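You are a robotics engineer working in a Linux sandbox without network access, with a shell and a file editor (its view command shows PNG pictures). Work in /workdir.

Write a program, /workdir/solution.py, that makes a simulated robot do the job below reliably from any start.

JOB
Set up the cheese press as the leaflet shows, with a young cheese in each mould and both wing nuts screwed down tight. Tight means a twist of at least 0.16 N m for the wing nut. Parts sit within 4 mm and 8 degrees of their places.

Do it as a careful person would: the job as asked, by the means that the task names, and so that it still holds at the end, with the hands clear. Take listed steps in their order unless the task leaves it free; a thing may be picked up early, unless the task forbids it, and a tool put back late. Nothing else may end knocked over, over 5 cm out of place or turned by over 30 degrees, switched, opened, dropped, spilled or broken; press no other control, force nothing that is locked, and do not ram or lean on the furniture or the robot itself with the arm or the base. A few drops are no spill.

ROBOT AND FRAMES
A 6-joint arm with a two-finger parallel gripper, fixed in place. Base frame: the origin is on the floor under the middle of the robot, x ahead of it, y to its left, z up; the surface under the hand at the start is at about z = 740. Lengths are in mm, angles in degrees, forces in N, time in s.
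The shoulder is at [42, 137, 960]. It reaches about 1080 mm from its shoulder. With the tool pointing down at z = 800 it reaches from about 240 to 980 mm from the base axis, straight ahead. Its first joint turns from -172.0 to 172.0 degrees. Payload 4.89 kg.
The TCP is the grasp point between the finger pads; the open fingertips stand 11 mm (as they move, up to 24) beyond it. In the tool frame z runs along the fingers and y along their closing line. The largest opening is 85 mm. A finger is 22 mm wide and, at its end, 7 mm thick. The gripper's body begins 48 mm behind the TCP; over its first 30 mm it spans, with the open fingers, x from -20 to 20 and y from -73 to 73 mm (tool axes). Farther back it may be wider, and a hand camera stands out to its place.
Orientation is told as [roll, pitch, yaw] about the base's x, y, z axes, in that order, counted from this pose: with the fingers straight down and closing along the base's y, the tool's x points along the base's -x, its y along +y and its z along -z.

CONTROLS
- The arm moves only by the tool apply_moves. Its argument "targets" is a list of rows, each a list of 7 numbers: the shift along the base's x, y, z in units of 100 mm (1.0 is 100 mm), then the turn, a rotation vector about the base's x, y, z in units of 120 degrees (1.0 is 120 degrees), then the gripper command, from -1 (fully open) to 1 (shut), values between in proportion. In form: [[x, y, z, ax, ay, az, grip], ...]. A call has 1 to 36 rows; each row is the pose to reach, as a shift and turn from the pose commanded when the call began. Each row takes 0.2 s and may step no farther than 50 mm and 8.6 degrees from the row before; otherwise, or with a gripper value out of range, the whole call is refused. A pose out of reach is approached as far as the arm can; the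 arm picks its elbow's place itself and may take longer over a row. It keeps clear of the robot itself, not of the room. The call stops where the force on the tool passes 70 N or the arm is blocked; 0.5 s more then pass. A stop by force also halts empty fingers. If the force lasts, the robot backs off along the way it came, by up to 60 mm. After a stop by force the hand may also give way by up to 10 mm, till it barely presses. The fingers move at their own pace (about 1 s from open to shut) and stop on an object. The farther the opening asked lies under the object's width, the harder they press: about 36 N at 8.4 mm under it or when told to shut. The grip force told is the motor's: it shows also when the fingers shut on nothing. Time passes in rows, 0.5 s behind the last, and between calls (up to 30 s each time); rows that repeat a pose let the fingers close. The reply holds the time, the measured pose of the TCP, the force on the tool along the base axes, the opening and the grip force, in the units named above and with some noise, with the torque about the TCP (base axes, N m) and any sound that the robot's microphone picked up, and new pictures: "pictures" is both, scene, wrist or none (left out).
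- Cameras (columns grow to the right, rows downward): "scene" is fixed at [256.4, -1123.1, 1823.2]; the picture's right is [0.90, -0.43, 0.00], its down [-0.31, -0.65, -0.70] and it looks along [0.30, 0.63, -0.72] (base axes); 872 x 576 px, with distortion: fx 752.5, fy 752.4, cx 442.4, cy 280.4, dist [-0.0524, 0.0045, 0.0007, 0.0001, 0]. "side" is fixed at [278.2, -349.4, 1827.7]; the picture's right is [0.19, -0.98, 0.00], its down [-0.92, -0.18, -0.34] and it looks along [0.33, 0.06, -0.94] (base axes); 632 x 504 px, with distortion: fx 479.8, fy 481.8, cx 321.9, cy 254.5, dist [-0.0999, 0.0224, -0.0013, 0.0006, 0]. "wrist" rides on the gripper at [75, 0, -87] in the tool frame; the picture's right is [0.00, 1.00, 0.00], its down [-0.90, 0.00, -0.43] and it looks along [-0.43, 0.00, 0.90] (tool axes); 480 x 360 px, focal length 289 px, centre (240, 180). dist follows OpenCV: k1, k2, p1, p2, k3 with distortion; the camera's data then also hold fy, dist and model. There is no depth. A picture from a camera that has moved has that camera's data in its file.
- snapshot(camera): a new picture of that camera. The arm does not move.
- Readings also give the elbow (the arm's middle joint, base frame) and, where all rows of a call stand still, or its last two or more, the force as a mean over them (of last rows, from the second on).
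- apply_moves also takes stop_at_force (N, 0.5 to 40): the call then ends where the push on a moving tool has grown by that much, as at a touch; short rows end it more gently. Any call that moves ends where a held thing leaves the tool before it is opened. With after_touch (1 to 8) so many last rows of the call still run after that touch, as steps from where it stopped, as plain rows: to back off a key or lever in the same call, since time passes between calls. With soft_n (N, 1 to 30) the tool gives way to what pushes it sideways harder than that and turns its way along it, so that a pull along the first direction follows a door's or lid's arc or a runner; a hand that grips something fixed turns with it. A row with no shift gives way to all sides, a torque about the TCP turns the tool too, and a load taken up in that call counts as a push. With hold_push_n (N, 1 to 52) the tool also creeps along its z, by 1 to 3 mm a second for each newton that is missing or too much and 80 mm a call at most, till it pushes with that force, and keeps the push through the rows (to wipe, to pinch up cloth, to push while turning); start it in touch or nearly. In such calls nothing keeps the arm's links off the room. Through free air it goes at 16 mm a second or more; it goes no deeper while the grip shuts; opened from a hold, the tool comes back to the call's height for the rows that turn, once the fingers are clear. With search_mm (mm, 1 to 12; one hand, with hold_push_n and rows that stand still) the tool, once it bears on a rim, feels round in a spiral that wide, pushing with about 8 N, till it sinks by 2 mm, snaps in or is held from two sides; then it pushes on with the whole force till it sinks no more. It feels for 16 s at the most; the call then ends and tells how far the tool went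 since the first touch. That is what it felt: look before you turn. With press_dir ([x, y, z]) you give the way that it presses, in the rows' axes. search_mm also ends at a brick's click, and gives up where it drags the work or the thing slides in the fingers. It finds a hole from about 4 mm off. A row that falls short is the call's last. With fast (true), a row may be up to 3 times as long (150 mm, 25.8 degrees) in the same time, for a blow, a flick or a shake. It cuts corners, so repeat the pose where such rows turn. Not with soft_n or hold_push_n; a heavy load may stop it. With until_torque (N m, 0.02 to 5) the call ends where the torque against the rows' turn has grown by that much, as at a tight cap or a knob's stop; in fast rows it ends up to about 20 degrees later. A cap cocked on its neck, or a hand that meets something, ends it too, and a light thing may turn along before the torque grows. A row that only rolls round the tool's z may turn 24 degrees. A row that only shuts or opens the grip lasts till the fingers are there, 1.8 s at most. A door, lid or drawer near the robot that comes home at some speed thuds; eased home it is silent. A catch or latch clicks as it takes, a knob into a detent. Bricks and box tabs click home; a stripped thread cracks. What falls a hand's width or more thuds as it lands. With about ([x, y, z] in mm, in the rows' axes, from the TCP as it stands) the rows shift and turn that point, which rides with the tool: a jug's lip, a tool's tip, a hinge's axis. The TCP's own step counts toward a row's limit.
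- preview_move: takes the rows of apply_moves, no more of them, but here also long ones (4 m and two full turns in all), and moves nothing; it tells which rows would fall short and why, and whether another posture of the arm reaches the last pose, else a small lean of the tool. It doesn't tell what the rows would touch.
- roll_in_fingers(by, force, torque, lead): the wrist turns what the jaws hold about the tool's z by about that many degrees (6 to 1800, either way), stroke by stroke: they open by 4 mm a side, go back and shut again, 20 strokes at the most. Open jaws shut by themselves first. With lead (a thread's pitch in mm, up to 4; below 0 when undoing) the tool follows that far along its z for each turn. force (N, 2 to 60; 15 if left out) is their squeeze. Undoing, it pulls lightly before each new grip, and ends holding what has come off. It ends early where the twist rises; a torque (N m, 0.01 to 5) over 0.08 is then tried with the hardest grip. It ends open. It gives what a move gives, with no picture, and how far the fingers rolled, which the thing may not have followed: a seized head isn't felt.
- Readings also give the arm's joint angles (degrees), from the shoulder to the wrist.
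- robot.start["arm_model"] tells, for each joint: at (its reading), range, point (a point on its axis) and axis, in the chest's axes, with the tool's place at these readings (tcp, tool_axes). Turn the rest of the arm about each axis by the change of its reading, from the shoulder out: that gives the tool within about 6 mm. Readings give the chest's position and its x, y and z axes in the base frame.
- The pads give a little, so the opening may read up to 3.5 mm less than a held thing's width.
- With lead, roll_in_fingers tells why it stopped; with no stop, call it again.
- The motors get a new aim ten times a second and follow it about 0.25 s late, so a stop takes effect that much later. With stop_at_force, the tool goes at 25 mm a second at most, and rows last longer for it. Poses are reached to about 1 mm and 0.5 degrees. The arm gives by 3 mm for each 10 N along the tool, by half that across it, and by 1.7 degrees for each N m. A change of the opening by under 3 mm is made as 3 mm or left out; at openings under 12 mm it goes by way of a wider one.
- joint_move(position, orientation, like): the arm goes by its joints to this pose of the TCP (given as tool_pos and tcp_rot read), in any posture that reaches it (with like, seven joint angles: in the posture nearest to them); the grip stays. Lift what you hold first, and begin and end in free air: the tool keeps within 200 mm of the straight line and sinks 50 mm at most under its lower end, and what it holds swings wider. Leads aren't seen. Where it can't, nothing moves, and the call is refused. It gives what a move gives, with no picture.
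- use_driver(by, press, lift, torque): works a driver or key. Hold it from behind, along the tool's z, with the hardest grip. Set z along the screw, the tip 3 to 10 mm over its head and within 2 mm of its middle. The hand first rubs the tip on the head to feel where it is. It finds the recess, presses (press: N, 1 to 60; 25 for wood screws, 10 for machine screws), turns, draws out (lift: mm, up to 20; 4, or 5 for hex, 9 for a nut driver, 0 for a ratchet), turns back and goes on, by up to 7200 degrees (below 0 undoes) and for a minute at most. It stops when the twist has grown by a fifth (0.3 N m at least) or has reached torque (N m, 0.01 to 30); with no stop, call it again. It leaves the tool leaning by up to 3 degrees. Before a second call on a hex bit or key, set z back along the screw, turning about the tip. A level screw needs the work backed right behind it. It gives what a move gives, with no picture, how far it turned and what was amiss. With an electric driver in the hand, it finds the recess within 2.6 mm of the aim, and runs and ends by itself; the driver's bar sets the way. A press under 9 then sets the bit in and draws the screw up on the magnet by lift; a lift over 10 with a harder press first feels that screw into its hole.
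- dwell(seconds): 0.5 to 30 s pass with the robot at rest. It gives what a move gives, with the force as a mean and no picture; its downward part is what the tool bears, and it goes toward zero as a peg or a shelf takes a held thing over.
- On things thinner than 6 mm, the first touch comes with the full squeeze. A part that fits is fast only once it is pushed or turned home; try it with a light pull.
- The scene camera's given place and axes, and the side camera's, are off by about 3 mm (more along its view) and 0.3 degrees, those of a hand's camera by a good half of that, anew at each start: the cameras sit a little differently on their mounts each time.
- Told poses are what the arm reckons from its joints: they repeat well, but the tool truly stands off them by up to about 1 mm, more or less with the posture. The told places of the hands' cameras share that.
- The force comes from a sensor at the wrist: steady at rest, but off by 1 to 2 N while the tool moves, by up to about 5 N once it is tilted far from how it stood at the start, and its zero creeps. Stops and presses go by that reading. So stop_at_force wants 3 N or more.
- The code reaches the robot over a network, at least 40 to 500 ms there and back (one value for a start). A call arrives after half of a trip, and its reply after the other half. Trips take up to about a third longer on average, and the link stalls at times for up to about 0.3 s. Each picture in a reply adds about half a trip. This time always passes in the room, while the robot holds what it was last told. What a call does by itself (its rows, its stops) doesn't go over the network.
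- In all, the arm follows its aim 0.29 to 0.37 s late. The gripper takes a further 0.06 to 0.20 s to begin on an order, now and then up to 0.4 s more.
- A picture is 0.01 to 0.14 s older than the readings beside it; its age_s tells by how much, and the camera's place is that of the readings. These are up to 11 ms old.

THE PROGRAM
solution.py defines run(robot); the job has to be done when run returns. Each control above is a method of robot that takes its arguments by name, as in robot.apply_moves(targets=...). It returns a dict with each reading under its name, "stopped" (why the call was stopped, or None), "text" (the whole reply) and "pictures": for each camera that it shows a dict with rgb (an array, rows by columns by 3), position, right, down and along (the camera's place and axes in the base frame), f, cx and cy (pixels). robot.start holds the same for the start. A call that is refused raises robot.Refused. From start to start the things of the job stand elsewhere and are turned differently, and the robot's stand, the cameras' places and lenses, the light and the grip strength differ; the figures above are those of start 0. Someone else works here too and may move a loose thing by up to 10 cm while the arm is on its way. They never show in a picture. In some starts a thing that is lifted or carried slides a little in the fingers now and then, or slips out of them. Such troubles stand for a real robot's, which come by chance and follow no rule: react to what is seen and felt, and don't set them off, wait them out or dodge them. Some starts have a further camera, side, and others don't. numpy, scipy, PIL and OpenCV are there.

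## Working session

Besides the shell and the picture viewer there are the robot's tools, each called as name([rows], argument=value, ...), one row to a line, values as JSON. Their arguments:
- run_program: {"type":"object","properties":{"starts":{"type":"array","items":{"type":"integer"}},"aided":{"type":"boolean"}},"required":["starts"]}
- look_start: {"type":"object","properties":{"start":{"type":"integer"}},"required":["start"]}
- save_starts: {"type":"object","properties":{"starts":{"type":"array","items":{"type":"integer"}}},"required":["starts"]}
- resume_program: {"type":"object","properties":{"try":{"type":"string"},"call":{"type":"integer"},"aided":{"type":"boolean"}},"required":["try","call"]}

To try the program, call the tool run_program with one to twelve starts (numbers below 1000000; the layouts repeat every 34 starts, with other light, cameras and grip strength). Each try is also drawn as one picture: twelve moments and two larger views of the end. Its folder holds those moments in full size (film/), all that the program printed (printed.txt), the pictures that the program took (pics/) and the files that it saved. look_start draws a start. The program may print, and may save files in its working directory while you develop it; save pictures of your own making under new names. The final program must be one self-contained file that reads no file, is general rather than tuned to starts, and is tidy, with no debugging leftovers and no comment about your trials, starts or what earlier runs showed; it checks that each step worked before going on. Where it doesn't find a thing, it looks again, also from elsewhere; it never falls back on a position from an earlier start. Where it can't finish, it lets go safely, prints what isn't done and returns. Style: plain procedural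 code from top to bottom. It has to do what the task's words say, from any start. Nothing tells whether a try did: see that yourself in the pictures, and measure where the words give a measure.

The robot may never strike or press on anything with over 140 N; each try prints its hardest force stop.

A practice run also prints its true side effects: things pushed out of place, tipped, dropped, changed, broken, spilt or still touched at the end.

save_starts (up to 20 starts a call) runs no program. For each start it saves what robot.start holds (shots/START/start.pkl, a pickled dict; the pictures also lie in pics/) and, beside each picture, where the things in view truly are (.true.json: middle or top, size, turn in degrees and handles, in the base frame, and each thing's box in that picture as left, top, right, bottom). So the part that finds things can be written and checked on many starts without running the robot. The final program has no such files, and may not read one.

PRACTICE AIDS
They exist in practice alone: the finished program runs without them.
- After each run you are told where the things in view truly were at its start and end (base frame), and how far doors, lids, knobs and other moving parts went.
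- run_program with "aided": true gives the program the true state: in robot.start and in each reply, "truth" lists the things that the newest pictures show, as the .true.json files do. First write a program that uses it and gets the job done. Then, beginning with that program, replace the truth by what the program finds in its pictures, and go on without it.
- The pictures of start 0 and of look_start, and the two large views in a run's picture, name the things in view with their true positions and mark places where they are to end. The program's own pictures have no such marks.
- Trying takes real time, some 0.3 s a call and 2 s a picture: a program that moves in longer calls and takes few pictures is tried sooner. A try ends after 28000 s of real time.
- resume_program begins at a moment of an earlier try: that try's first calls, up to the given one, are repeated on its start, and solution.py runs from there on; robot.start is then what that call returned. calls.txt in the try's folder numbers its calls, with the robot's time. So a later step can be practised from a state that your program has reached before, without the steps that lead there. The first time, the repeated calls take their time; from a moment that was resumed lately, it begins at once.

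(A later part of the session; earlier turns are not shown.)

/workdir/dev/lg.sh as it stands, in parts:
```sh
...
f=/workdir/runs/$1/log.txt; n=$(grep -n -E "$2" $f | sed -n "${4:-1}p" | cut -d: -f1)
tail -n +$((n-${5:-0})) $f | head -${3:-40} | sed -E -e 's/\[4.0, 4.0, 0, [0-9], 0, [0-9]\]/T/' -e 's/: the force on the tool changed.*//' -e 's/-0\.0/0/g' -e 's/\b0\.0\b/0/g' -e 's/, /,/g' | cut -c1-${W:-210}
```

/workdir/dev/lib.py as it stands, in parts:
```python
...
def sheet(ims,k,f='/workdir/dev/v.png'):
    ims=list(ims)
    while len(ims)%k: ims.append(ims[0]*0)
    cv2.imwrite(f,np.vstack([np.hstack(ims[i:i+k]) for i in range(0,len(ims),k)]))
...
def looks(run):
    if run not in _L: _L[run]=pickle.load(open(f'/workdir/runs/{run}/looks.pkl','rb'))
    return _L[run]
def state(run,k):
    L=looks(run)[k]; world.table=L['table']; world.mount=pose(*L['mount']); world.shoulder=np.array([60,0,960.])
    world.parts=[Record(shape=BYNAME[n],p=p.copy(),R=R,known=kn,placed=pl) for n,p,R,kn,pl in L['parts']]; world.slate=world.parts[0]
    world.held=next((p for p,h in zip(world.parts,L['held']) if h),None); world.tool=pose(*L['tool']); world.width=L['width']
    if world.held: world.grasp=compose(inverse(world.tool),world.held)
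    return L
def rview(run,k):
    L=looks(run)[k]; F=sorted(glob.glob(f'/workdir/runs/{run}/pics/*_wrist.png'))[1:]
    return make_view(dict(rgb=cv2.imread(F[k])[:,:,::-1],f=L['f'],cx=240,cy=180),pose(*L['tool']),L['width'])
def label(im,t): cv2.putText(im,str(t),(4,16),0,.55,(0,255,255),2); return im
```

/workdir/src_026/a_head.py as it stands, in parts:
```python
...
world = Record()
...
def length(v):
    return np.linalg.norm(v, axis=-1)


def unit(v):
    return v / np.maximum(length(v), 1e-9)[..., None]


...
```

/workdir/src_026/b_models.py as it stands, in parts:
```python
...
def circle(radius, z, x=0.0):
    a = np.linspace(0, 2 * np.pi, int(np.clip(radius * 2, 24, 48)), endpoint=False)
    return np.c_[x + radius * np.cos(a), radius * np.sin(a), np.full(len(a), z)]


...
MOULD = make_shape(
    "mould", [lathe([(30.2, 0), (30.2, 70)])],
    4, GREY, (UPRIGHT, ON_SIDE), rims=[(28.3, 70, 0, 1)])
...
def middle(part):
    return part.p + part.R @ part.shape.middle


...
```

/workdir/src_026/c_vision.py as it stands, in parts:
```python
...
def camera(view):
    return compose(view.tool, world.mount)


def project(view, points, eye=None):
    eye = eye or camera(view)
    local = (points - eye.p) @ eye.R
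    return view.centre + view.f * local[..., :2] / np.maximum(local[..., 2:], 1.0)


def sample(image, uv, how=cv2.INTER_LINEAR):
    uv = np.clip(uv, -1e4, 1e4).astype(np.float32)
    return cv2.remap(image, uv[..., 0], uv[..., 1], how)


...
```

run_program(starts=[5,7,12,14,24,32,2,4,10,15,20,26], aided=true)

```text
start 5: the program ran to its end; ended at 306 s after 143 calls; force stops 0; side effects: none; picture: runs/027_start5/film.png
truly, at the start (base frame, mm): cheese press slate middle [673.0, 250.0, 834.0], turned -90.0 degrees; whey tray middle [434.0, 336.0, 750.0], turned -2.0 degrees; cheese mould middle [764.0, 482.0, 775.0], turned -70.0 degrees; young cheese middle [492.0, 636.0, 760.0], turned 34.0 degrees; beech follower middle [426.0, 460.0, 768.0], turned 81.0 degrees; press spring middle [561.0, 256.0, 756.0], turned 145.0 degrees; cheese mould middle [461.0, 136.0, 775.0], turned -32.0 degrees; young cheese middle [629.0, 21.0, 760.0], turned 60.0 degrees; beech follower middle [509.0, -116.0, 768.0], turned 159.0 degrees; press spring middle [630.0, -114.0, 756.0], turned -112.0 degrees; oak press bar middle [850.0, 418.0, 748.0], turned -90.0 degrees; wing nut middle [661.0, 584.0, 749.0], turned 25.0 degrees; wing nut middle [720.0, -65.0, 749.0], turned 69.0 degrees
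truly, at the end (base frame, mm): 
T: the mould has left the fingers.
T: the mould is not where it was.
T: the mould has left the fingers.
Gave up: stop. Not done: stand a mould in the tray; put a cheese in a mould; set a follower on a cheese; measure the rods; lay the bar on the followers; slip a spring over a rod; start a wing nut on a rod; screw a wing nut down tight.
sim 305.1 cpu 25

start 7: the program ran to its end; ended at 507 s after 259 calls; force stops 0; side effects: none; picture: runs/027_start7/film.png
truly, at the start (base frame, mm): cheese press slate middle [679.0, 216.0, 834.0], turned -94.0 degrees; whey tray middle [453.0, 169.0, 750.0], turned 29.0 degrees; cheese mould middle [640.0, 437.0, 775.0], turned -2.0 degrees; young cheese middle [740.0, 518.0, 760.0], turned -31.0 degrees; beech follower middle [505.0, 432.0, 768.0], turned -163.0 degrees; press spring middle [605.0, 589.0, 756.0], turned -94.0 degrees; cheese mould middle [538.0, 11.0, 775.0], turned 92.0 degrees; young cheese middle [656.0, -108.0, 760.0], turned -121.0 degrees; beech follower middle [754.0, -203.0, 768.0], turned -71.0 degrees; press spring middle [687.0, 27.0, 756.0], turned -93.0 degrees; oak press bar middle [810.0, 261.0, 748.0], turned -87.0 degrees; wing nut middle [738.0, 402.0, 749.0], turned -90.0 degrees; wing nut middle [617.0, -1.0, 749.0], turned -137.0 degrees
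truly, at the end (base frame, mm): cheese press slate middle [679.0, 216.0, 834.0], turned -94.0 degrees; whey tray middle [679.0, 216.0, 776.0], turned 86.0 degrees; cheese mould middle [676.0, 171.0, 805.0], turned -2.0 degrees; young cheese middle [683.0, 299.0, 858.0], turned -60.0 degrees; beech follower middle [505.0, 432.0, 768.0], turned -163.0 degrees; press spring middle [605.0, 589.0, 756.0], turned -94.0 degrees; cheese mould middle [681.0, 261.0, 805.0], turned 112.0 degrees; young cheese middle [675.0, 171.0, 794.0], turned -148.0 degrees; beech follower middle [754.0, -203.0, 768.0], turned -71.0 degrees; press spring middle [819.0, -63.0, 756.0], turned 66.0 degrees; oak press bar middle [810.0, 261.0, 748.0], turned -87.0 degrees; wing nut middle [554.0, 332.0, 751.0], turned -179.0 degrees; wing nut middle [758.0, -67.0, 751.0], turned -153.0 degrees
DROP cheese step 3 call 128 at [-85.0, -1.0, 245.0]
T: the cheese has left the fingers.
  truth [([306.0, -40.0, 20.0], 0), ([-228.0, 249.0, 26.0], 96)] missing []
DROP cheese step 4 call 200 at [59.0, -3.0, 245.0]
T: the cheese has left the fingers.
  truth [([83.0, 2.0, 118.0], 19), ([-45.0, 0.0, 54.0], 180)] missing ['cheese']
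T: the cheese does not sit in its place.
Gave up: stop. Not done: put a cheese in a mould; set a follower on a cheese; measure the rods; lay the bar on the followers; slip a spring over a rod; start a wing nut on a rod; screw a wing nut down tight.
sim 506.7 cpu 53

start 12: the program ran to its end; ended at 915 s after 424 calls; force stops 0; side effects: none; picture: runs/027_start12/film.png
truly, at the start (base frame, mm): cheese press slate middle [637.0, 217.0, 834.0], turned -89.0 degrees; whey tray middle [377.0, 267.0, 750.0], turned -168.0 degrees; cheese mould middle [524.0, 456.0, 775.0], turned -109.0 degrees; young cheese middle [740.0, 529.0, 760.0], turned 128.0 degrees; beech follower middle [541.0, 641.0, 768.0], turned 89.0 degrees; press spring middle [791.0, 273.0, 756.0], turned 107.0 degrees; cheese mould middle [467.0, -80.0, 775.0], turned -168.0 degrees; young cheese middle [570.0, -147.0, 760.0], turned -168.0 degrees; beech follower middle [424.0, 143.0, 768.0], turned 123.0 degrees; press spring middle [516.0, 312.0, 756.0], turned 18.0 degrees; oak press bar middle [738.0, 250.0, 748.0], turned -90.0 degrees; wing nut middle [427.0, 561.0, 749.0], turned -168.0 degrees; wing nut middle [699.0, -135.0, 749.0], turned -124.0 degrees
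truly, at the end (base frame, mm): cheese press slate middle [637.0, 217.0, 834.0], turned -89.0 degrees; whey tray middle [637.0, 218.0, 776.0], turned -89.0 degrees; cheese mould middle [637.0, 173.0, 805.0], turned -108.0 degrees; young cheese middle [636.0, 264.0, 794.0], turned 98.0 degrees; beech follower middle [636.0, 264.0, 842.0], turned 59.0 degrees; press spring middle [640.0, 101.0, 902.0], turned 97.0 degrees; cheese mould middle [637.0, 263.0, 805.0], turned -137.0 degrees; young cheese middle [639.0, 172.0, 794.0], turned -107.0 degrees; beech follower middle [638.0, 172.0, 842.0], turned 132.0 degrees; press spring middle [635.0, 333.0, 902.0], turned 17.0 degrees; oak press bar middle [637.0, 217.0, 878.0], turned -88.0 degrees; wing nut middle [640.0, 101.0, 937.0], turned 130.0 degrees; wing nut middle [634.0, 333.0, 937.0], turned 150.0 degrees
T: the fingers met something at the tray.
DROP wing nut step 10 call 271 at [46.0, 61.0, 190.0]
T: the wing nut has left the fingers.
  truth [([-50.0, 203.0, 9.0], 90), ([-277.0, -43.0, 11.0], 0)] missing []
DROP wing nut step 11 call 348 at [-80.0, -21.0, 251.0]
T: the wing nut has left the fingers.
  truth [([-117.0, -0.0, 197.0], 0), ([-84.0, -170.0, 9.0], 118)] missing []
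The press is set up.
sim 914.5 cpu 43

start 14: the program ran to its end; ended at 701 s after 402 calls; force stops 0; side effects: none; picture: runs/027_start14/film.png
truly, at the start (base frame, mm): cheese press slate middle [684.0, -6.0, 834.0], turned -86.0 degrees; whey tray middle [471.0, -71.0, 750.0], turned 4.0 degrees; cheese mould middle [516.0, 233.0, 775.0], turned 56.0 degrees; young cheese middle [686.0, 362.0, 760.0], turned 71.0 degrees; beech follower middle [539.0, 113.0, 768.0], turned 88.0 degrees; press spring middle [910.0, 136.0, 756.0], turned 160.0 degrees; cheese mould middle [552.0, -217.0, 775.0], turned -30.0 degrees; young cheese middle [666.0, -467.0, 760.0], turned -93.0 degrees; beech follower middle [608.0, -339.0, 768.0], turned 63.0 degrees; press spring middle [480.0, -344.0, 756.0], turned -173.0 degrees; oak press bar middle [799.0, -48.0, 748.0], turned -92.0 degrees; wing nut middle [435.0, 51.0, 749.0], turned 100.0 degrees; wing nut middle [918.0, -28.0, 749.0], turned 175.0 degrees
truly, at the end (base frame, mm): cheese press slate middle [684.0, -6.0, 834.0], turned -86.0 degrees; whey tray middle [683.0, -6.0, 776.0], turned 94.0 degrees; cheese mould middle [680.0, 39.0, 805.0], turned -34.0 degrees; young cheese middle [686.0, -49.0, 794.0], turned -111.0 degrees; beech follower middle [539.0, 113.0, 768.0], turned 88.0 degrees; press spring middle [910.0, 136.0, 756.0], turned 160.0 degrees; cheese mould middle [686.0, -50.0, 805.0], turned 138.0 degrees; young cheese middle [509.0, -30.0, 760.0], turned 172.0 degrees; beech follower middle [608.0, -339.0, 768.0], turned 63.0 degrees; press spring middle [480.0, -344.0, 756.0], turned -173.0 degrees; oak press bar middle [799.0, -48.0, 748.0], turned -92.0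 degrees; wing nut middle [659.0, 244.0, 751.0], turned -125.0 degrees; wing nut middle [709.0, -257.0, 751.0], turned 176.0 degrees
DROP mould step 1 call 95 at [-81.0, 32.0, 241.0]
T: the mould has left the fingers.
  truth [([248.0, 152.0, 35.0], 0), ([-109.0, 209.0, 30.0], 90)] missing []
DROP mould step 2 call 145 at [113.0, 51.0, 271.0]
T: the mould has left the fingers.
  truth [([279.0, 67.0, 30.0], 90), ([-45.0, 0.0, 65.0], 0)] missing []
T: the cheese has left the fingers.
DROP cheese step 3 call 216 at [92.0, -5.0, 245.0]
T: the cheese has left the fingers.
  truth [([179.0, -35.0, 26.0], 84), ([-460.0, 47.0, 20.0], 0)] missing []
DROP cheese step 4 call 270 at [-123.0, 16.0, 245.0]
T: the cheese has left the fingers.
  truth [([-44.0, 0.0, 54.0], 180), ([-222.0, 146.0, 20.0], 0)] missing []
T: the cheese does not go in.
T: the cheese does not go in.
T: the cheese does not go in.
Gave up: stop. Not done: put a cheese in a mould; set a follower on a cheese; measure the rods; lay the bar on the followers; slip a spring over a rod; start a wing nut on a rod; screw a wing nut down tight.
sim 700.6 cpu 38

start 24: the program ran to its end; ended at 843 s after 394 calls; force stops 0; side effects: none; picture: runs/027_start24/film.png
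truly, at the start (base frame, mm): cheese press slate middle [685.0, 274.0, 834.0], turned 88.0 degrees; whey tray middle [421.0, -152.0, 750.0], turned -10.0 degrees; cheese mould middle [563.0, 351.0, 775.0], turned -105.0 degrees; young cheese middle [523.0, 177.0, 760.0], turned -175.0 degrees; beech follower middle [639.0, 500.0, 768.0], turned -85.0 degrees; press spring middle [721.0, 512.0, 756.0], turned 107.0 degrees; cheese mould middle [584.0, -206.0, 775.0], turned 130.0 degrees; young cheese middle [418.0, 97.0, 760.0], turned 86.0 degrees; beech follower middle [473.0, 18.0, 768.0], turned -147.0 degrees; press spring middle [773.0, -92.0, 756.0], turned -175.0 degrees; oak press bar middle [879.0, 397.0, 748.0], turned 64.0 degrees; wing nut middle [574.0, 597.0, 749.0], turned 36.0 degrees; wing nut middle [667.0, 33.0, 749.0], turned -135.0 degrees
truly, at the end (base frame, mm): cheese press slate middle [685.0, 274.0, 834.0], turned 88.0 degrees; whey tray middle [686.0, 274.0, 776.0], turned 87.0 degrees; cheese mould middle [683.0, 229.0, 805.0], turned -104.0 degrees; young cheese middle [689.0, 317.0, 794.0], turned -175.0 degrees; beech follower middle [688.0, 318.0, 842.0], turned -104.0 degrees; press spring middle [690.0, 389.0, 902.0], turned 97.0 degrees; cheese mould middle [688.0, 318.0, 805.0], turned -170.0 degrees; young cheese middle [684.0, 227.0, 794.0], turned 115.0 degrees; beech follower middle [683.0, 228.0, 842.0], turned -117.0 degrees; press spring middle [681.0, 158.0, 902.0], turned -154.0 degrees; oak press bar middle [685.0, 273.0, 878.0], turned 88.0 degrees; wing nut middle [690.0, 390.0, 937.0], turned 152.0 degrees; wing nut middle [680.0, 158.0, 937.0], turned 134.0 degrees
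DROP wing nut step 10 call 250 at [-128.0, 1.0, 222.0]
T: the wing nut has left the fingers.
  truth [([175.0, 140.0, 12.0], 0), ([-250.0, -8.0, 9.0], 124)] missing []
T: the wing nut was not gripped.
DROP wing nut step 11 call 344 at [140.0, 60.0, 209.0]
T: the wing nut has left the fingers.
  truth [([290.0, 172.0, 9.0], 124), ([-116.0, 0.0, 198.0], 0)] missing []
The press is set up.
sim 842.8 cpu 42

start 32: the program ran to its end; ended at 1442 s after 670 calls; force stops 0; side effects: none; picture: runs/027_start32/film.png
truly, at the start (base frame, mm): cheese press slate middle [629.0, 310.0, 834.0], turned -86.0 degrees; whey tray middle [401.0, 273.0, 750.0], turned 177.0 degrees; cheese mould middle [691.0, 529.0, 775.0], turned 80.0 degrees; young cheese middle [429.0, 552.0, 760.0], turned 97.0 degrees; beech follower middle [581.0, 726.0, 768.0], turned 84.0 degrees; press spring middle [523.0, 628.0, 756.0], turned -43.0 degrees; cheese mould middle [639.0, 104.0, 775.0], turned 61.0 degrees; young cheese middle [499.0, 142.0, 760.0], turned -106.0 degrees; beech follower middle [837.0, 285.0, 768.0], turned -133.0 degrees; press spring middle [681.0, -18.0, 756.0], turned -82.0 degrees; oak press bar middle [738.0, 300.0, 748.0], turned -90.0 degrees; wing nut middle [506.0, 370.0, 749.0], turned -125.0 degrees; wing nut middle [879.0, 380.0, 749.0], turned -177.0 degrees
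truly, at the end (base frame, mm): cheese press slate middle [629.0, 310.0, 834.0], turned -86.0 degrees; whey tray middle [630.0, 310.0, 776.0], turned 94.0 degrees; cheese mould middle [626.0, 355.0, 805.0], turned 10.0 degrees; young cheese middle [627.0, 354.0, 794.0], turned -31.0 degrees; beech follower middle [633.0, 266.0, 842.0], turned -31.0 degrees; press spring middle [622.0, 425.0, 902.0], turned -43.0 degrees; cheese mould middle [633.0, 266.0, 805.0], turned 37.0 degrees; young cheese middle [633.0, 266.0, 794.0], turned -175.0 degrees; beech follower middle [627.0, 354.0, 842.0], turned 143.0 degrees; press spring middle [636.0, 194.0, 902.0], turned 66.0 degrees; oak press bar middle [629.0, 310.0, 878.0], turned -86.0 degrees; wing nut middle [637.0, 194.0, 937.0], turned 138.0 degrees; wing nut middle [660.0, 473.0, 749.0], turned -73.0 degrees
DROP cheese step 3 call 143 at [105.0, 52.0, 244.0]
T: the cheese has left the fingers.
  truth [([173.0, 136.0, 20.0], 180), ([-159.0, 141.0, 20.0], 0)] missing []
DROP cheese step 4 call 182 at [-90.0, 56.0, 185.0]
T: the arm was held up (None).
  truth [([44.0, -1.0, 54.0], 180), ([-63.0, 179.0, 20.0], 0)] missing []
DROP follower step 5 call 224 at [40.0, -13.0, 153.0]
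T: the follower has left the fingers.
  truth [([418.0, 21.0, 28.0], 0), ([132.0, -160.0, 20.0], 105)] missing []
DROP follower step 6 call 290 at [42.0, 9.0, 238.0]
T: the follower has left the fingers.
  truth [([19.0, 337.0, 20.0], 105), ([44.0, -1.0, 102.0], 0)] missing []
T: the follower is not where it was.
DROP bar step 7 call 396 at [-6.0, -36.0, 222.0]
T: the bar has left the fingers.
  truth [([-12.0, -171.0, 8.0], 0)] missing []
DROP spring step 8 call 434 at [-130.0, -2.0, 226.0]
T: the spring has left the fingers.
  truth [([324.0, 85.0, 16.0], 0), ([-238.0, 51.0, 9.0], 90)] missing []
T: the spring is not where it was.
DROP spring step 9 call 497 at [129.0, 6.0, 227.0]
T: the spring has left the fingers.
  truth [([182.0, -27.0, 9.0], 90), ([-116.0, -0.0, 162.0], 180)] missing []
DROP wing nut step 10 call 564 at [-105.0, 8.0, 222.0]
T: the wing nut has left the fingers.
  truth [([-168.0, 74.0, 8.0], 124), ([237.0, 64.0, 11.0], 0)] missing []
DROP wing nut step 11 call 618 at [126.0, 5.0, 224.0]
T: the wing nut has left the fingers.
  truth [([-116.0, -0.0, 197.0], 0), ([159.0, -40.0, 9.0], 90)] missing []
T: the wing nut was not gripped.
T: the fingers met something at the wing nut.
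T: the wing nut was not gripped.
Gave up: stop. Not done: start a wing nut on a rod; screw a wing nut down tight.
sim 1441.3 cpu 65

start 2: the program ran to its end; ended at 569 s after 307 calls; force stops 0; side effects: none; picture: runs/027_start2/film.png
truly, at the start (base frame, mm): cheese press slate middle [739.0, 261.0, 834.0], turned -88.0 degrees; whey tray middle [498.0, 192.0, 750.0], turned 20.0 degrees; cheese mould middle [626.0, 508.0, 775.0], turned 18.0 degrees; young cheese middle [805.0, 561.0, 760.0], turned 49.0 degrees; beech follower middle [483.0, 377.0, 768.0], turned 126.0 degrees; press spring middle [643.0, 437.0, 756.0], turned 112.0 degrees; cheese mould middle [614.0, -43.0, 775.0], turned -44.0 degrees; young cheese middle [751.0, 66.0, 760.0], turned -14.0 degrees; beech follower middle [584.0, 74.0, 768.0], turned 175.0 degrees; press spring middle [621.0, -137.0, 756.0], turned 101.0 degrees; oak press bar middle [887.0, 336.0, 748.0], turned -80.0 degrees; wing nut middle [770.0, 462.0, 749.0], turned -91.0 degrees; wing nut middle [785.0, -65.0, 749.0], turned 127.0 degrees
truly, at the end (base frame, mm): cheese press slate middle [739.0, 261.0, 834.0], turned -88.0 degrees; whey tray middle [739.0, 260.0, 776.0], turned 93.0 degrees; cheese mould middle [736.0, 306.0, 805.0], turned -12.0 degrees; young cheese middle [742.0, 215.0, 794.0], turned 44.0 degrees; beech follower middle [736.0, 306.0, 842.0], turned 106.0 degrees; press spring middle [643.0, 437.0, 756.0], turned 112.0 degrees; cheese mould middle [740.0, 215.0, 805.0], turned 10.0 degrees; young cheese middle [736.0, 306.0, 794.0], turned -21.0 degrees; beech follower middle [741.0, 214.0, 842.0], turned -165.0 degrees; press spring middle [744.0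, 145.0, 902.0], turned 127.0 degrees; oak press bar middle [739.0, 260.0, 878.0], turned -88.0 degrees; wing nut middle [720.0, -23.0, 751.0], turned -148.0 degrees; wing nut middle [694.0, -98.0, 751.0], turned -158.0 degrees
T: the cheese has left the fingers.
DROP spring step 8 call 238 at [-116.0, -0.0, 229.0]
T: the spring has left the fingers.
  truth [([180.0, 90.0, 16.0], 0), ([-115.0, -0.0, 162.0], 0)] missing []
T: the spring is not where it was.
T: the spring is not where it was.
T: the spring is not where it was.
Gave up: stop. Not done: slip a spring over a rod; start a wing nut on a rod; screw a wing nut down tight.
sim 569.0 cpu 43

start 4: the program ran to its end; ended at 1092 s after 506 calls; force stops 0; side effects: none; picture: runs/027_start4/film.png
truly, at the start (base frame, mm): cheese press slate middle [664.0, 289.0, 834.0], turned -90.0 degrees; whey tray middle [432.0, 270.0, 750.0], turned 63.0 degrees; cheese mould middle [421.0, 490.0, 775.0], turned 172.0 degrees; young cheese middle [641.0, 561.0, 760.0], turned -101.0 degrees; beech follower middle [853.0, 556.0, 768.0], turned 154.0 degrees; press spring middle [781.0, 354.0, 756.0], turned 94.0 degrees; cheese mould middle [439.0, -3.0, 775.0], turned 54.0 degrees; young cheese middle [765.0, -90.0, 760.0], turned 49.0 degrees; beech follower middle [601.0, 6.0, 768.0], turned 63.0 degrees; press spring middle [663.0, 15.0, 756.0], turned 95.0 degrees; oak press bar middle [780.0, 135.0, 748.0], turned -92.0 degrees; wing nut middle [926.0, 400.0, 749.0], turned -131.0 degrees; wing nut middle [574.0, 119.0, 749.0], turned 8.0 degrees; cheese press leaflet middle [930.0, -75.0, 873.0], turned -89.0 degrees
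truly, at the end (base frame, mm): cheese press slate middle [663.0, 289.0, 834.0], turned -91.0 degrees; whey tray middle [663.0, 289.0, 776.0], turned 89.0 degrees; cheese mould middle [663.0, 334.0, 805.0], turned 142.0 degrees; young cheese middle [664.0, 245.0, 794.0], turned -134.0 degrees; beech follower middle [663.0, 245.0, 842.0], turned 134.0 degrees; press spring middle [720.0, 386.0, 782.0], turned -172.0 degrees; cheese mould middle [663.0, 244.0, 805.0], turned 112.0 degrees; young cheese middle [663.0, 334.0, 794.0], turned 79.0 degrees; beech follower middle [663.0, 334.0, 842.0], turned 88.0 degrees; press spring middle [661.0, 172.0, 902.0], turned 19.0 degrees; oak press bar middle [663.0, 290.0, 878.0], turned -91.0 degrees; wing nut middle [489.0, 91.0, 751.0], turned -27.0 degrees; wing nut middle [516.0, 169.0, 751.0], turned -20.0 degrees
T: the wing nut has shifted.
T: the wing nut has rolled over.
DROP bar step 7 call 318 at [-62.0, -47.0, 221.0]
T: the bar has left the fingers.
  truth [([-68.0, -147.0, 8.0], 180)] missing []
DROP spring step 8 call 356 at [-116.0, 0.0, 229.0]
T: the spring has left the fingers.
  truth [([73.0, -132.0, 16.0], 0), ([-355.0, -143.0, 9.0], 90)] missing []
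T: the fingers met something at the spring.
T: the spring has shifted.
DROP spring step 9 call 455 at [105.0, -33.0, 226.0]
T: the spring has left the fingers.
  truth [([97.0, -56.0, 42.0], 0), ([-117.0, 2.0, 162.0], 0)] missing []
T: the spring is not where it was.
T: no room to grip the spring.
T: no way to grip the spring.
Gave up: stop. Not done: slip a spring over a rod; start a wing nut on a rod; screw a wing nut down tight.
sim 1091.7 cpu 127

start 10: the program ran to its end; ended at 715 s after 333 calls; force stops 0; side effects: none; picture: runs/027_start10/film.png
truly, at the start (base frame, mm): cheese press slate middle [672.0, 305.0, 834.0], turned -85.0 degrees; whey tray middle [432.0, 353.0, 750.0], turned 26.0 degrees; cheese mould middle [838.0, 487.0, 775.0], turned -76.0 degrees; young cheese middle [531.0, 660.0, 760.0], turned 53.0 degrees; beech follower middle [656.0, 604.0, 768.0], turned -152.0 degrees; press spring middle [524.0, 539.0, 756.0], turned -5.0 degrees; cheese mould middle [485.0, -24.0, 775.0], turned 24.0 degrees; young cheese middle [711.0, 23.0, 760.0], turned -15.0 degrees; beech follower middle [914.0, 298.0, 768.0], turned 76.0 degrees; press spring middle [466.0, 98.0, 756.0], turned 178.0 degrees; oak press bar middle [803.0, 288.0, 748.0], turned -94.0 degrees; wing nut middle [527.0, 490.0, 749.0], turned 0.0 degrees; wing nut middle [471.0, 189.0, 749.0], turned -2.0 degrees
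truly, at the end (base frame, mm): cheese press slate middle [672.0, 305.0, 834.0], turned -85.0 degrees; whey tray middle [672.0, 305.0, 776.0], turned 95.0 degrees; cheese mould middle [676.0, 260.0, 805.0], turned -66.0 degrees; young cheese middle [668.0, 350.0, 794.0], turned 25.0 degrees; beech follower middle [676.0, 259.0, 842.0], turned -171.0 degrees; press spring middle [662.0, 235.0, 902.0], turned -17.0 degrees; cheese mould middle [668.0, 350.0, 805.0], turned 54.0 degrees; young cheese middle [676.0, 259.0, 794.0], turned 14.0 degrees; beech follower middle [668.0, 350.0, 842.0], turned 76.0 degrees; press spring middle [466.0, 98.0, 756.0], turned 178.0 degrees; oak press bar middle [672.0, 304.0, 878.0], turned -85.0 degrees; wing nut middle [521.0, 281.0, 751.0], turned -17.0 degrees; wing nut middle [497.0, 205.0, 751.0], turned -19.0 degrees
T: the tray has shifted.
DROP spring step 8 call 251 at [-36.0, 28.0, 220.0]
T: the spring has left the fingers.
  truth [([-69.0, 15.0, 163.0], 0), ([-188.0, 222.0, 17.0], 0)] missing []
T: the top of the spring was not felt.
T: the spring is not where it was.
T: the spring is not where it was.
Gave up: stop. Not done: slip a spring over a rod; start a wing nut on a rod; screw a wing nut down tight.
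sim 714.9 cpu 55

start 15: the program ran to its end; ended at 722 s after 310 calls; force stops 0; side effects: none; picture: runs/027_start15/film.png
truly, at the start (base frame, mm): cheese press slate middle [722.0, 316.0, 834.0], turned -91.0 degrees; whey tray middle [462.0, 439.0, 750.0], turned 104.0 degrees; cheese mould middle [697.0, 616.0, 775.0], turned 139.0 degrees; young cheese middle [630.0, 518.0, 760.0], turned -65.0 degrees; beech follower middle [945.0, 398.0, 768.0], turned -39.0 degrees; press spring middle [613.0, 639.0, 756.0], turned -46.0 degrees; cheese mould middle [573.0, 272.0, 775.0], turned -81.0 degrees; young cheese middle [662.0, -2.0, 760.0], turned -160.0 degrees; beech follower middle [741.0, 111.0, 768.0], turned -173.0 degrees; press spring middle [471.0, 137.0, 756.0], turned 54.0 degrees; oak press bar middle [833.0, 363.0, 748.0], turned -92.0 degrees; wing nut middle [764.0, 509.0, 749.0], turned -128.0 degrees; wing nut middle [764.0, -14.0, 749.0], turned 9.0 degrees
truly, at the end (base frame, mm): cheese press slate middle [722.0, 316.0, 834.0], turned -91.0 degrees; whey tray middle [723.0, 315.0, 776.0], turned 89.0 degrees; cheese mould middle [722.0, 271.0, 805.0], turned 139.0 degrees; young cheese middle [723.0, 361.0, 794.0], turned -94.0 degrees; beech follower middle [722.0, 271.0, 842.0], turned -39.0 degrees; press spring middle [720.0, 199.0, 902.0], turned -74.0 degrees; cheese mould middle [723.0, 361.0, 805.0], turned -91.0 degrees; young cheese middle [721.0, 272.0, 794.0], turned -122.0 degrees; beech follower middle [723.0, 361.0, 842.0], turned -154.0 degrees; press spring middle [724.0, 431.0, 902.0], turned 75.0 degrees; oak press bar middle [722.0, 315.0, 878.0], turned -91.0 degrees; wing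 nut middle [592.0, 423.0, 751.0], turned 35.0 degrees; wing nut middle [796.0, 91.0, 752.0], turned -146.0 degrees
DROP wing nut step 10 call 271 at [-116.0, -0.0, 224.0]
T: the wing nut has left the fingers.
  truth [([106.0, 131.0, 11.0], 0), ([-257.0, -101.0, 12.0], 180)] missing []
T: no free place for the wing nut.
T: no free place for the wing nut.
T: no free place for the wing nut.
Gave up: stop. Not done: start a wing nut on a rod; screw a wing nut down tight.
sim 721.1 cpu 162

start 20: the program ran to its end; ended at 833 s after 418 calls; force stops 0; side effects: none; picture: runs/027_start20/film.png
truly, at the start (base frame, mm): cheese press slate middle [673.0, 350.0, 834.0], turned -90.0 degrees; whey tray middle [455.0, 444.0, 750.0], turned -105.0 degrees; cheese mould middle [452.0, 615.0, 775.0], turned 152.0 degrees; young cheese middle [638.0, 670.0, 760.0], turned 82.0 degrees; beech follower middle [895.0, 557.0, 768.0], turned -68.0 degrees; press spring middle [614.0, 576.0, 756.0], turned -154.0 degrees; cheese mould middle [413.0, 268.0, 775.0], turned 142.0 degrees; young cheese middle [681.0, 135.0, 760.0], turned -105.0 degrees; beech follower middle [498.0, 18.0, 768.0], turned 169.0 degrees; press spring middle [566.0, 35.0, 756.0], turned 48.0 degrees; oak press bar middle [911.0, 314.0, 748.0], turned -145.0 degrees; wing nut middle [565.0, 346.0, 749.0], turned 101.0 degrees; wing nut middle [677.0, 61.0, 749.0], turned -79.0 degrees; cheese press leaflet middle [887.0, -14.0, 873.0], turned -91.0 degrees
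truly, at the end (base frame, mm): cheese press slate middle [673.0, 350.0, 834.0], turned -90.0 degrees; whey tray middle [673.0, 351.0, 776.0], turned -90.0 degrees; cheese mould middle [673.0, 395.0, 805.0], turned 113.0 degrees; young cheese middle [671.0, 304.0, 794.0], turned 74.0 degrees; beech follower middle [671.0, 305.0, 842.0], turned -98.0 degrees; press spring middle [672.0, 234.0, 902.0], turned 158.0 degrees; cheese mould middle [671.0, 305.0, 805.0], turned 163.0 degrees; young cheese middle [673.0, 395.0, 794.0], turned -94.0 degrees; beech follower middle [673.0, 396.0, 842.0], turned 19.0 degrees; press spring middle [626.0, 173.0, 749.0], turned 54.0 degrees; oak press bar middle [673.0, 350.0, 878.0], turned -90.0 degrees; wing nut middle [493.0, 273.0, 751.0], turned -114.0 degrees; wing nut middle [623.0, 75.0, 751.0], turned -140.0 degrees
DROP follower step 5 call 173 at [-54.0, 10.0, 178.0]
T: the follower has left the fingers.
  truth [([-176.0, 14.0, 21.0], 105), ([-332.0, 175.0, 28.0], 0)] missing []
T: the follower is not where it was.
DROP follower step 6 call 240 at [-68.0, 53.0, 208.0]
T: the follower has left the fingers.
  truth [([-45.0, 2.0, 103.0], 0), ([172.0, 212.0, 20.0], 105)] missing []
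DROP bar step 7 call 307 at [-13.0, -50.0, 223.0]
T: the bar has left the fingers.
  truth [([-22.0, -154.0, 8.0], 180)] missing []
DROP spring step 8 call 345 at [141.0, 44.0, 198.0]
T: the spring has left the fingers.
  truth [([153.0, 45.0, 17.0], 0), ([-315.0, 107.0, 16.0], 0)] missing []
DROP spring step 9 call 395 at [-143.0, 64.0, 168.0]
T: the spring has left the fingers.
  truth [([-116.0, 1.0, 162.0], 0), ([-159.0, 69.0, 16.0], 0)] missing []
T: the spring has left the fingers.
Gave up: stop. Not done: slip a spring over a rod; start a wing nut on a rod; screw a wing nut down tight.
sim 832.9 cpu 51

start 26: the program ran to its end; ended at 481 s after 239 calls; force stops 0; side effects: none; picture: runs/027_start26/film.png
truly, at the start (base frame, mm): cheese press slate middle [634.0, 358.0, 834.0], turned -93.0 degrees; whey tray middle [496.0, 374.0, 750.0], turned -92.0 degrees; cheese mould middle [525.0, 584.0, 775.0], turned -40.0 degrees; young cheese middle [792.0, 579.0, 760.0], turned 126.0 degrees; beech follower middle [670.0, 657.0, 768.0], turned 109.0 degrees; press spring middle [565.0, 741.0, 756.0], turned 164.0 degrees; cheese mould middle [428.0, 206.0, 775.0], turned -136.0 degrees; young cheese middle [547.0, 98.0, 760.0], turned 116.0 degrees; beech follower middle [640.0, 110.0, 768.0], turned -155.0 degrees; press spring middle [496.0, -59.0, 756.0], turned 97.0 degrees; oak press bar middle [738.0, 350.0, 748.0], turned -90.0 degrees; wing nut middle [372.0, 452.0, 749.0], turned 40.0 degrees; wing nut middle [804.0, 273.0, 749.0], turned 90.0 degrees
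truly, at the end (base frame, mm): cheese press slate middle [634.0, 358.0, 834.0], turned -93.0 degrees; whey tray middle [633.0, 358.0, 776.0], turned -93.0 degrees; cheese mould middle [635.0, 403.0, 805.0], turned -60.0 degrees; young cheese middle [634.0, 403.0, 794.0], turned 123.0 degrees; beech follower middle [724.0, 321.0, 771.0], turned 144.0 degrees; press spring middle [565.0, 741.0, 756.0], turned 164.0 degrees; cheese mould middle [632.0, 314.0, 805.0], turned -117.0 degrees; young cheese middle [633.0, 313.0, 794.0], turned 143.0 degrees; beech follower middle [640.0, 110.0, 768.0], turned -155.0 degrees; press spring middle [496.0, -59.0, 756.0], turned 97.0 degrees; oak press bar middle [738.0, 350.0, 748.0], turned -90.0 degrees; wing nut middle [383.0, 458.0, 751.0], turned 72.0 degrees; wing nut middle [544.0, 9.0, 751.0], turned -88.0 degrees
DROP follower step 5 call 180 at [-30.0, 1.0, 238.0]
T: the follower has left the fingers.
  truth [([-32.0, -93.0, 32.0], 76), ([-247.0, -21.0, 28.0], 0)] missing ['follower']
T: the follower does not sit in its place.
Gave up: stop. Not done: set a follower on a cheese; measure the rods; lay the bar on the followers; slip a spring over a rod; start a wing nut on a rod; screw a wing nut down tight.
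sim 480.6 cpu 48
```

```bash
cd /workdir && S='s/: the force on the tool changed.*//; s/-0\.0/0/g; s/, /,/g; s/\[4.0,4.0,0,[0-9],0,[0-9]\]/T/'; echo == 5; grep -nE '^(!!|take|put_down|recover|put_in|insert)|detect|left the' runs/027_start5/log.txt | tail -22 | sed -E "$S" | cut -c1-200; echo == 14; n=$(grep -n 'does not go in' runs/027_start14/log.txt | head -1 | cut -d: -f1); sed -n "$((n-58)),$((n-22))p" runs/027_start14/log.txt | sed -E "$S" | cut -c1-190
```

```text
== 5
142:put_in tray slate  cpu 20
143:take tray tilt0 c0 cpu 20
158:insert tray slate   cpu 21
176:put_in mould tray  cpu 22
177:take mould tilt0 c0 cpu 22
192:insert mould tray   cpu 22
193:    94 t212.7 n23 [749.7,467.7,1040.1] [0.0,0.0,35.0] F [-0.6,-0.3,1.2] T 01 w 54.4 0.1 heard: thud | stopped in row 9: the held thing left the tool; the commanded pose is now the measured one
194:!! insert the mould has left the fingers
195:!! put_in the mould has left the fingers
196:recover cpu 22
206:  detect mould [([548.2,608.8,769.9],111,90)]
207:put_in mould tray  cpu 23
208:take mould tilt15 c20 cpu 23
226:put_down  cpu 24
239:!! put_down the mould is not where it was
240:!! put_in the mould is not where it was
241:recover cpu 24
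252:put_in mould tray  cpu 25
253:take mould tilt0 c0 cpu 25
267:    138 t296.2 n3 [469.9,348.3,833.8] [0.0,-0.1,-69.9] F [-0.4,1.0,0.3] T 0.01 w 54.1 0.0 stopped in row 3: the held thing left the tool; the commanded pose is now the measured one
268:!! take the mould has left the fingers
269:!! put_in the mould has left the fingers
== 14
    280 t526.4 n2 [648.9,-120.9,989.4] [0.2,-0.2,52.0] F [0.0,0.6,-0.7] T 0.0 w 65.1 0.1 
    281 t529.2 n10 [551.5,-236.5,850.6] [0.0,-0.1,34.4] F [0.0,0.2,-0.5] T 01 w 65.1 0.0 
    282 LOOK 90
  fit cheese v1 T s=0.86 moved [0.5,0.8,0.0] [0.0,0.0,0.0] at [552.0,-235.7,740.0] err [0,0.3,0.0] tilt 0.0/0
  fit cheese v1 T s=0.86 moved [0.5,0.8,0.0] [0.0,0.0,0.0] at [552.0,-235.7,740.0] err [0,0.3,0.0] tilt 0.0/0
    283 t530.8 n3 [552.1,-235.6,830.1] [0.0,-0.1,34.4] F [0.0,0.2,0.0] T 0.01 w 65.1 0.2 
    284 t534.1 n13 stop_=5 [552.2,-236.0,785.5] [0.0,-0.1,34.4] F [0.1,0.2,0.0] T 0.01 w 65.1 0.1 
  lower short 0.4
    285 LOOK 91
  fit cheese v1 [1.5,1.5,0,0,0,0] s=0.87 moved [0.3,0.0,0.0] [0.0,0.0,0.0] at [552.2,-235.7,740.0] err [0.2,0.3,0.0] tilt 0.0/0
    286 t535.9 n2 [552.2,-236.0,785.6] [0.0,-0.1,34.4] F [0.1,0.2,0.3] T 01 w 49.9 1.3 
    287 t537.2 n2 [552.2,-236.0,785.6] [0.0,-0.1,34.4] F [0.2,0.0,0.0] T 0.0 w 53.9 0.0 
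    288 t538.6 n2 [552.2,-236.0,785.6] [0.0,-0.1,34.4] F [0.0,0.2,0.0] T 0.01 w 49.6 5.0 
    289 LOOK 92
  fit cheese v1 [1,0.5,0.1,0.3,0.3,1] s=0.80 moved [0.0,0,0] [0.0,0,0.0] at [552.4,-235.9,740.0] err [0.4,1.1,0] tilt 0.0/0
    290 t540.1 n3 [552.2,-235.9,815.3] [0.0,-0.1,34.4] F [0.1,0.1,-1.7] T 0.0 w 49.6 4.8 
insert cheese mould   cpu 33
    291 t544.8 n19 [679.9,39.5,910.4] [0.0,-0.2,54.4] F [0.1,0.1,-1.1] T 0.01 w 49.6 4.8 
    292 LOOK 93
  fit cheese v1 [0.1,0.1,0.1,0.1,0.3,0.2] s=0.74 moved [0.0,0,0] [0.0,0,0.0] at [680.1,39.7,864.8] err [0.1,0.7,-0.2] tilt 0.1/0
  check_grasp support 0.74/0.80 grasp [-0.1,-0.1,45.6] err [0.1,0.7,-0.2] tilt 0.1/0
  fit mould v1 [0.4,0.4,0,0,0,0] s=0.71 moved [-0.2,-0.1,0.0] [0.0,0.0,0.0] at [680.0,39.7,770.0] err [0,0.7,0.0] tilt 0.0/180
  check_base slate support 0.89
    293 t546.4 n3 [680.4,39.6,897.6] [0.0,-0.2,54.4] F [0.1,0.1,-1.0] T 0.01 w 49.6 4.7 
    294 t549.2 n15 stop_=4 [680.2,38.7,885.6] [0.0,-0.2,54.4] F [0.6,0.4,-0.2] T 0.0 w 49.6 5.1 stopped in row 11
  lower short 22.5
    295 LOOK 94
  fit cheese v1 [0.1,0.1,0.1,0.1,0.3,0.2] s=0.76 moved [0.0,0.0,0] [0.0,0,0.0] at [680.4,38.9,839.9] err [0.4,0.9,-0.1] tilt 0.2/0
  check_grasp support 0.76/0.80 grasp [-0.1,-0.1,45.7] err [0.4,0.9,-0.1] tilt 0.2/0
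    296 t550.8 n3 [680.0,39.1,905.6] [-0.1,-0.2,54.4] F [-0.1,0.5,-2.1] T 01 w 49.6 5.0 
insert cheese mould   cpu 34
    297 t552.2 n3 [679.3,40.1,910.7] [0.0,-0.2,54.4] F [-0.1,0.2,-1.4] T 01 w 49.6 5.7 
    298 LOOK 95
  fit cheese v1 [0.1,0.1,0.1,0.1,0.3,0.2] s=0.72 moved [0.0,0,0] [0.0,0,0.0] at [679.5,40.3,865.0] err [0.5,1.3,0.0] tilt 0.2/0
  check_grasp support 0.72/0.80 grasp [-0.1,-0.1,45.7] err [0.5,1.3,0.0] tilt 0.2/0
  fit mould v1 [0.4,0.4,0,0,0,0] s=0.83 moved [0.0,0,0.0] [0.0,0.0,0.0] at [680.0,39.7,770.0] err [0,0.7,0.0] tilt 0.0/180
  check_base slate support 0.86
```

```bash
cd /workdir/dev && python3 - <<'E'
import cv2,glob,numpy as np
ims=[]
for s in (14,7,26,4,32,5):
    im=cv2.imread(f'/workdir/runs/027_start{s}/film.png'); im=im[600:1000,:640].copy(); cv2.putText(im,str(s),(20,20),0,.7,(0,0,255),2); ims.append(im)
cv2.imwrite('v.png',np.vstack([np.hstack(ims[i:i+2]) for i in (0,2,4)]))
E
```

```text
(no output)
```

View /workdir/dev/v.png

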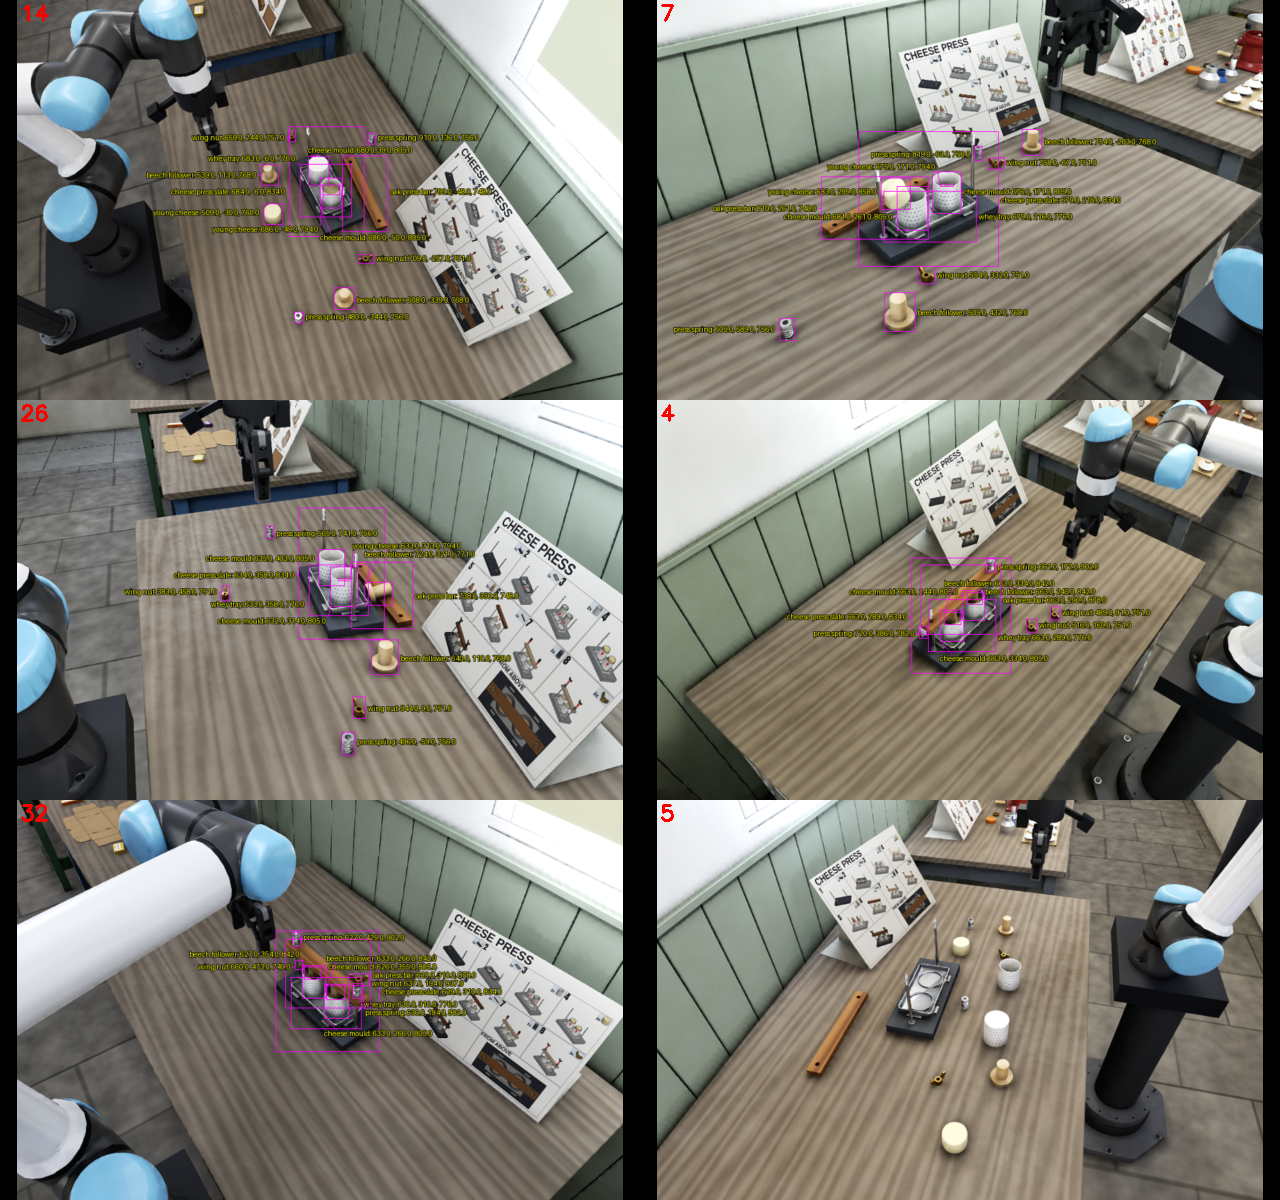

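```bash
cd /workdir/dev && cat > t28.py <<'E'
from lib import *
ims=[]
for run in ('027_start5','027_start14'):
    Ls=looks(run); n=0
    for k,L in enumerate(Ls):
        T=[t for t in (L['truth'] or []) if 'mould' in t['name'] and t['tilt']>45]
        if not T: continue
        state(run,k); v=rview(run,k)
        for t in T:
            c=np.array(t['centre'],float); d=length(c-camera(v).p); uv=project(v,c)
            if d<380 and 40<uv[0]<440 and 30<uv[1]<330 and n<(12 if run[-1]=='5' else 20):
                h=v.f*52/d; s=80/h; n+=1
                im=cv2.warpAffine(v.rgb[:,:,::-1].astype(np.uint8),np.array([[s,0,80-uv[0]*s],[0,s,80-uv[1]*s]]),(160,160),flags=cv2.INTER_CUBIC)
                ims.append(label(im,f"{k} {t['tilt']} {d:.0f}"))
sheet(ims,8)
E
python3 t28.py
```

```text
(no output)
```

View /workdir/dev/v.png

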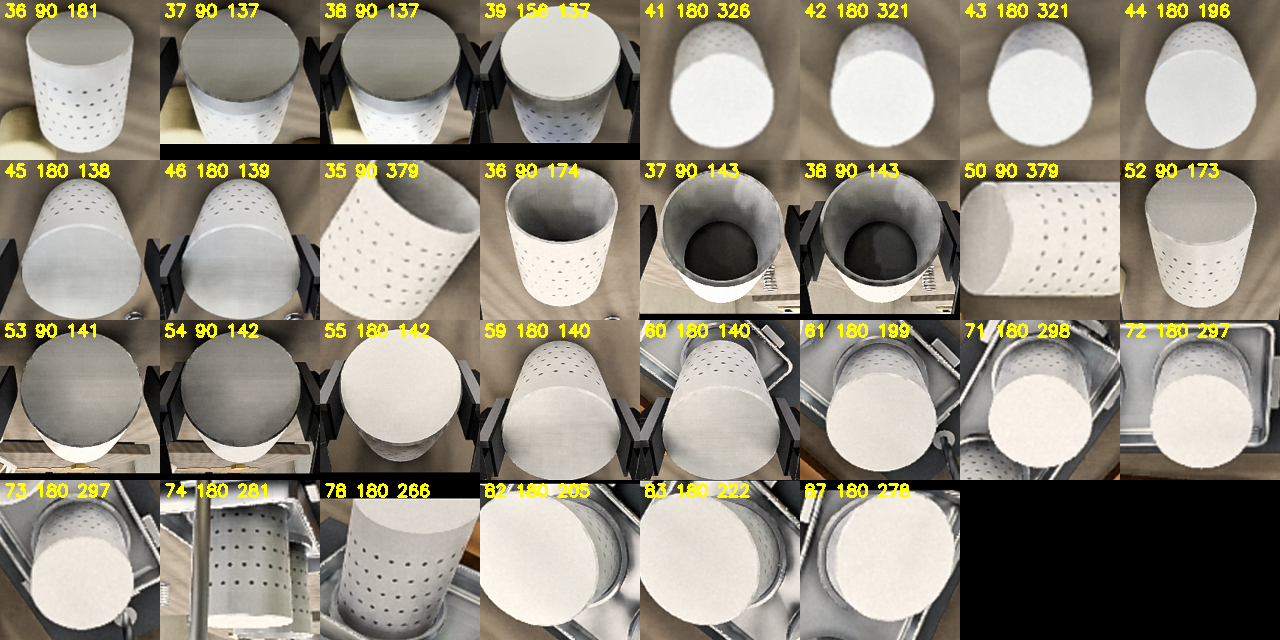

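```bash
cd /workdir/dev && cat > t29.py <<'E'
from lib import *
def stat(m,v,mouth):
    disc=np.vstack([circle(r,70*mouth) for r in (5,10,14,18,21,24)])
    uv=project(v,m.p+disc@m.R.T)[None]
    ok=sample(v.clear,uv)[0]>.99
    g=np.log(sample(v.rgb,uv)[0].mean(1)+12)[ok]
    if ok.mean()<.9: return None
    A=np.c_[disc[ok,:2],np.ones(ok.sum())]; res=g-A@np.linalg.lstsq(A,g,rcond=None)[0]
    return g.std(),res.std(),np.exp(g.mean())-12
out=[]
runs=[d.split('/')[-1] for d in sorted(glob.glob('/workdir/runs/02[2-7]_start*')) if os.path.exists(d+'/looks.pkl')]
for run in runs:
    Ls=looks(run); txt=open(f'/workdir/runs/{run}/log.txt').read().split('\n')
    for i,l in enumerate(txt):
        if 'LOOK' in l and i+1<len(txt) and txt[i+1].startswith('  fit mould v1 [4.0, 4.0'):
            k=int(l.split()[-1])
            if k+1>=len(Ls): continue
            state(run,k); v=rview(run,k); 
            import re
            at=np.array(eval(re.search(r'at (\[.*?\])',txt[i+1]).group(1)))
            if float(re.search(r's=([\d.]+)',txt[i+1]).group(1))<.5: continue
            m=min((p for p in world.parts if p.shape is MOULD),key=lambda p:length(p.p-at)); m.p=at
            T=[t for t in (Ls[k]['truth'] or []) if 'mould' in t['name']]
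            tt=min(T,key=lambda t:length(np.array(t['centre'])-middle(m)))['tilt'] if T else -1
            side=unit(camera(v).p-middle(m))@m.R[:,2]; s=stat(m,v,side>0)
            out.append((run,k,tt,round(side,2),s))
up=np.array([o[4] for o in out if o[2] in(0,-1) and o[4]]); print(len(up),len([o for o in out if o[4] is None]),np.percentile(up,[0,2,10,50,100],axis=0).round(3).tolist())
for o in sorted([o for o in out if o[2] in(0,-1) and o[4]],key=lambda o:o[4][1])[:5]: print(o[:4],np.round(o[4],3).tolist())
print()
for o in out:
    if o[2] not in(0,-1): print(o[:4],o[4] and np.round(o[4],3).tolist())
E
python3 t29.py
```

```text
157 4 [[0.004, 0.004, 64.643], [0.307, 0.21, 66.777], [0.382, 0.246, 75.145], [0.473, 0.322, 93.223], [0.639, 0.511, 251.44]]
('027_start14', 56, -1, np.float64(0.98)) [0.004, 0.004, 251.44]
('027_start14', 57, -1, np.float64(0.93)) [0.01, 0.008, 246.347]
('027_start14', 40, 0, np.float64(0.98)) [0.186, 0.167, 135.332]
('022_start84', 40, 0, np.float64(0.93)) [0.32, 0.209, 115.373]
('026_start183', 69, -1, np.float64(0.92)) [0.358, 0.211, 123.461]

('027_start14', 36, 90, np.float64(0.78)) [0.383, 0.141, 116.261]
('027_start14', 52, 90, np.float64(0.78)) [0.071, 0.025, 163.614]
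('027_start5', 36, 90, np.float64(0.66)) [0.074, 0.04, 145.544]
('027_start5', 44, 180, np.float64(0.93)) [0.014, 0.007, 221.988]
```

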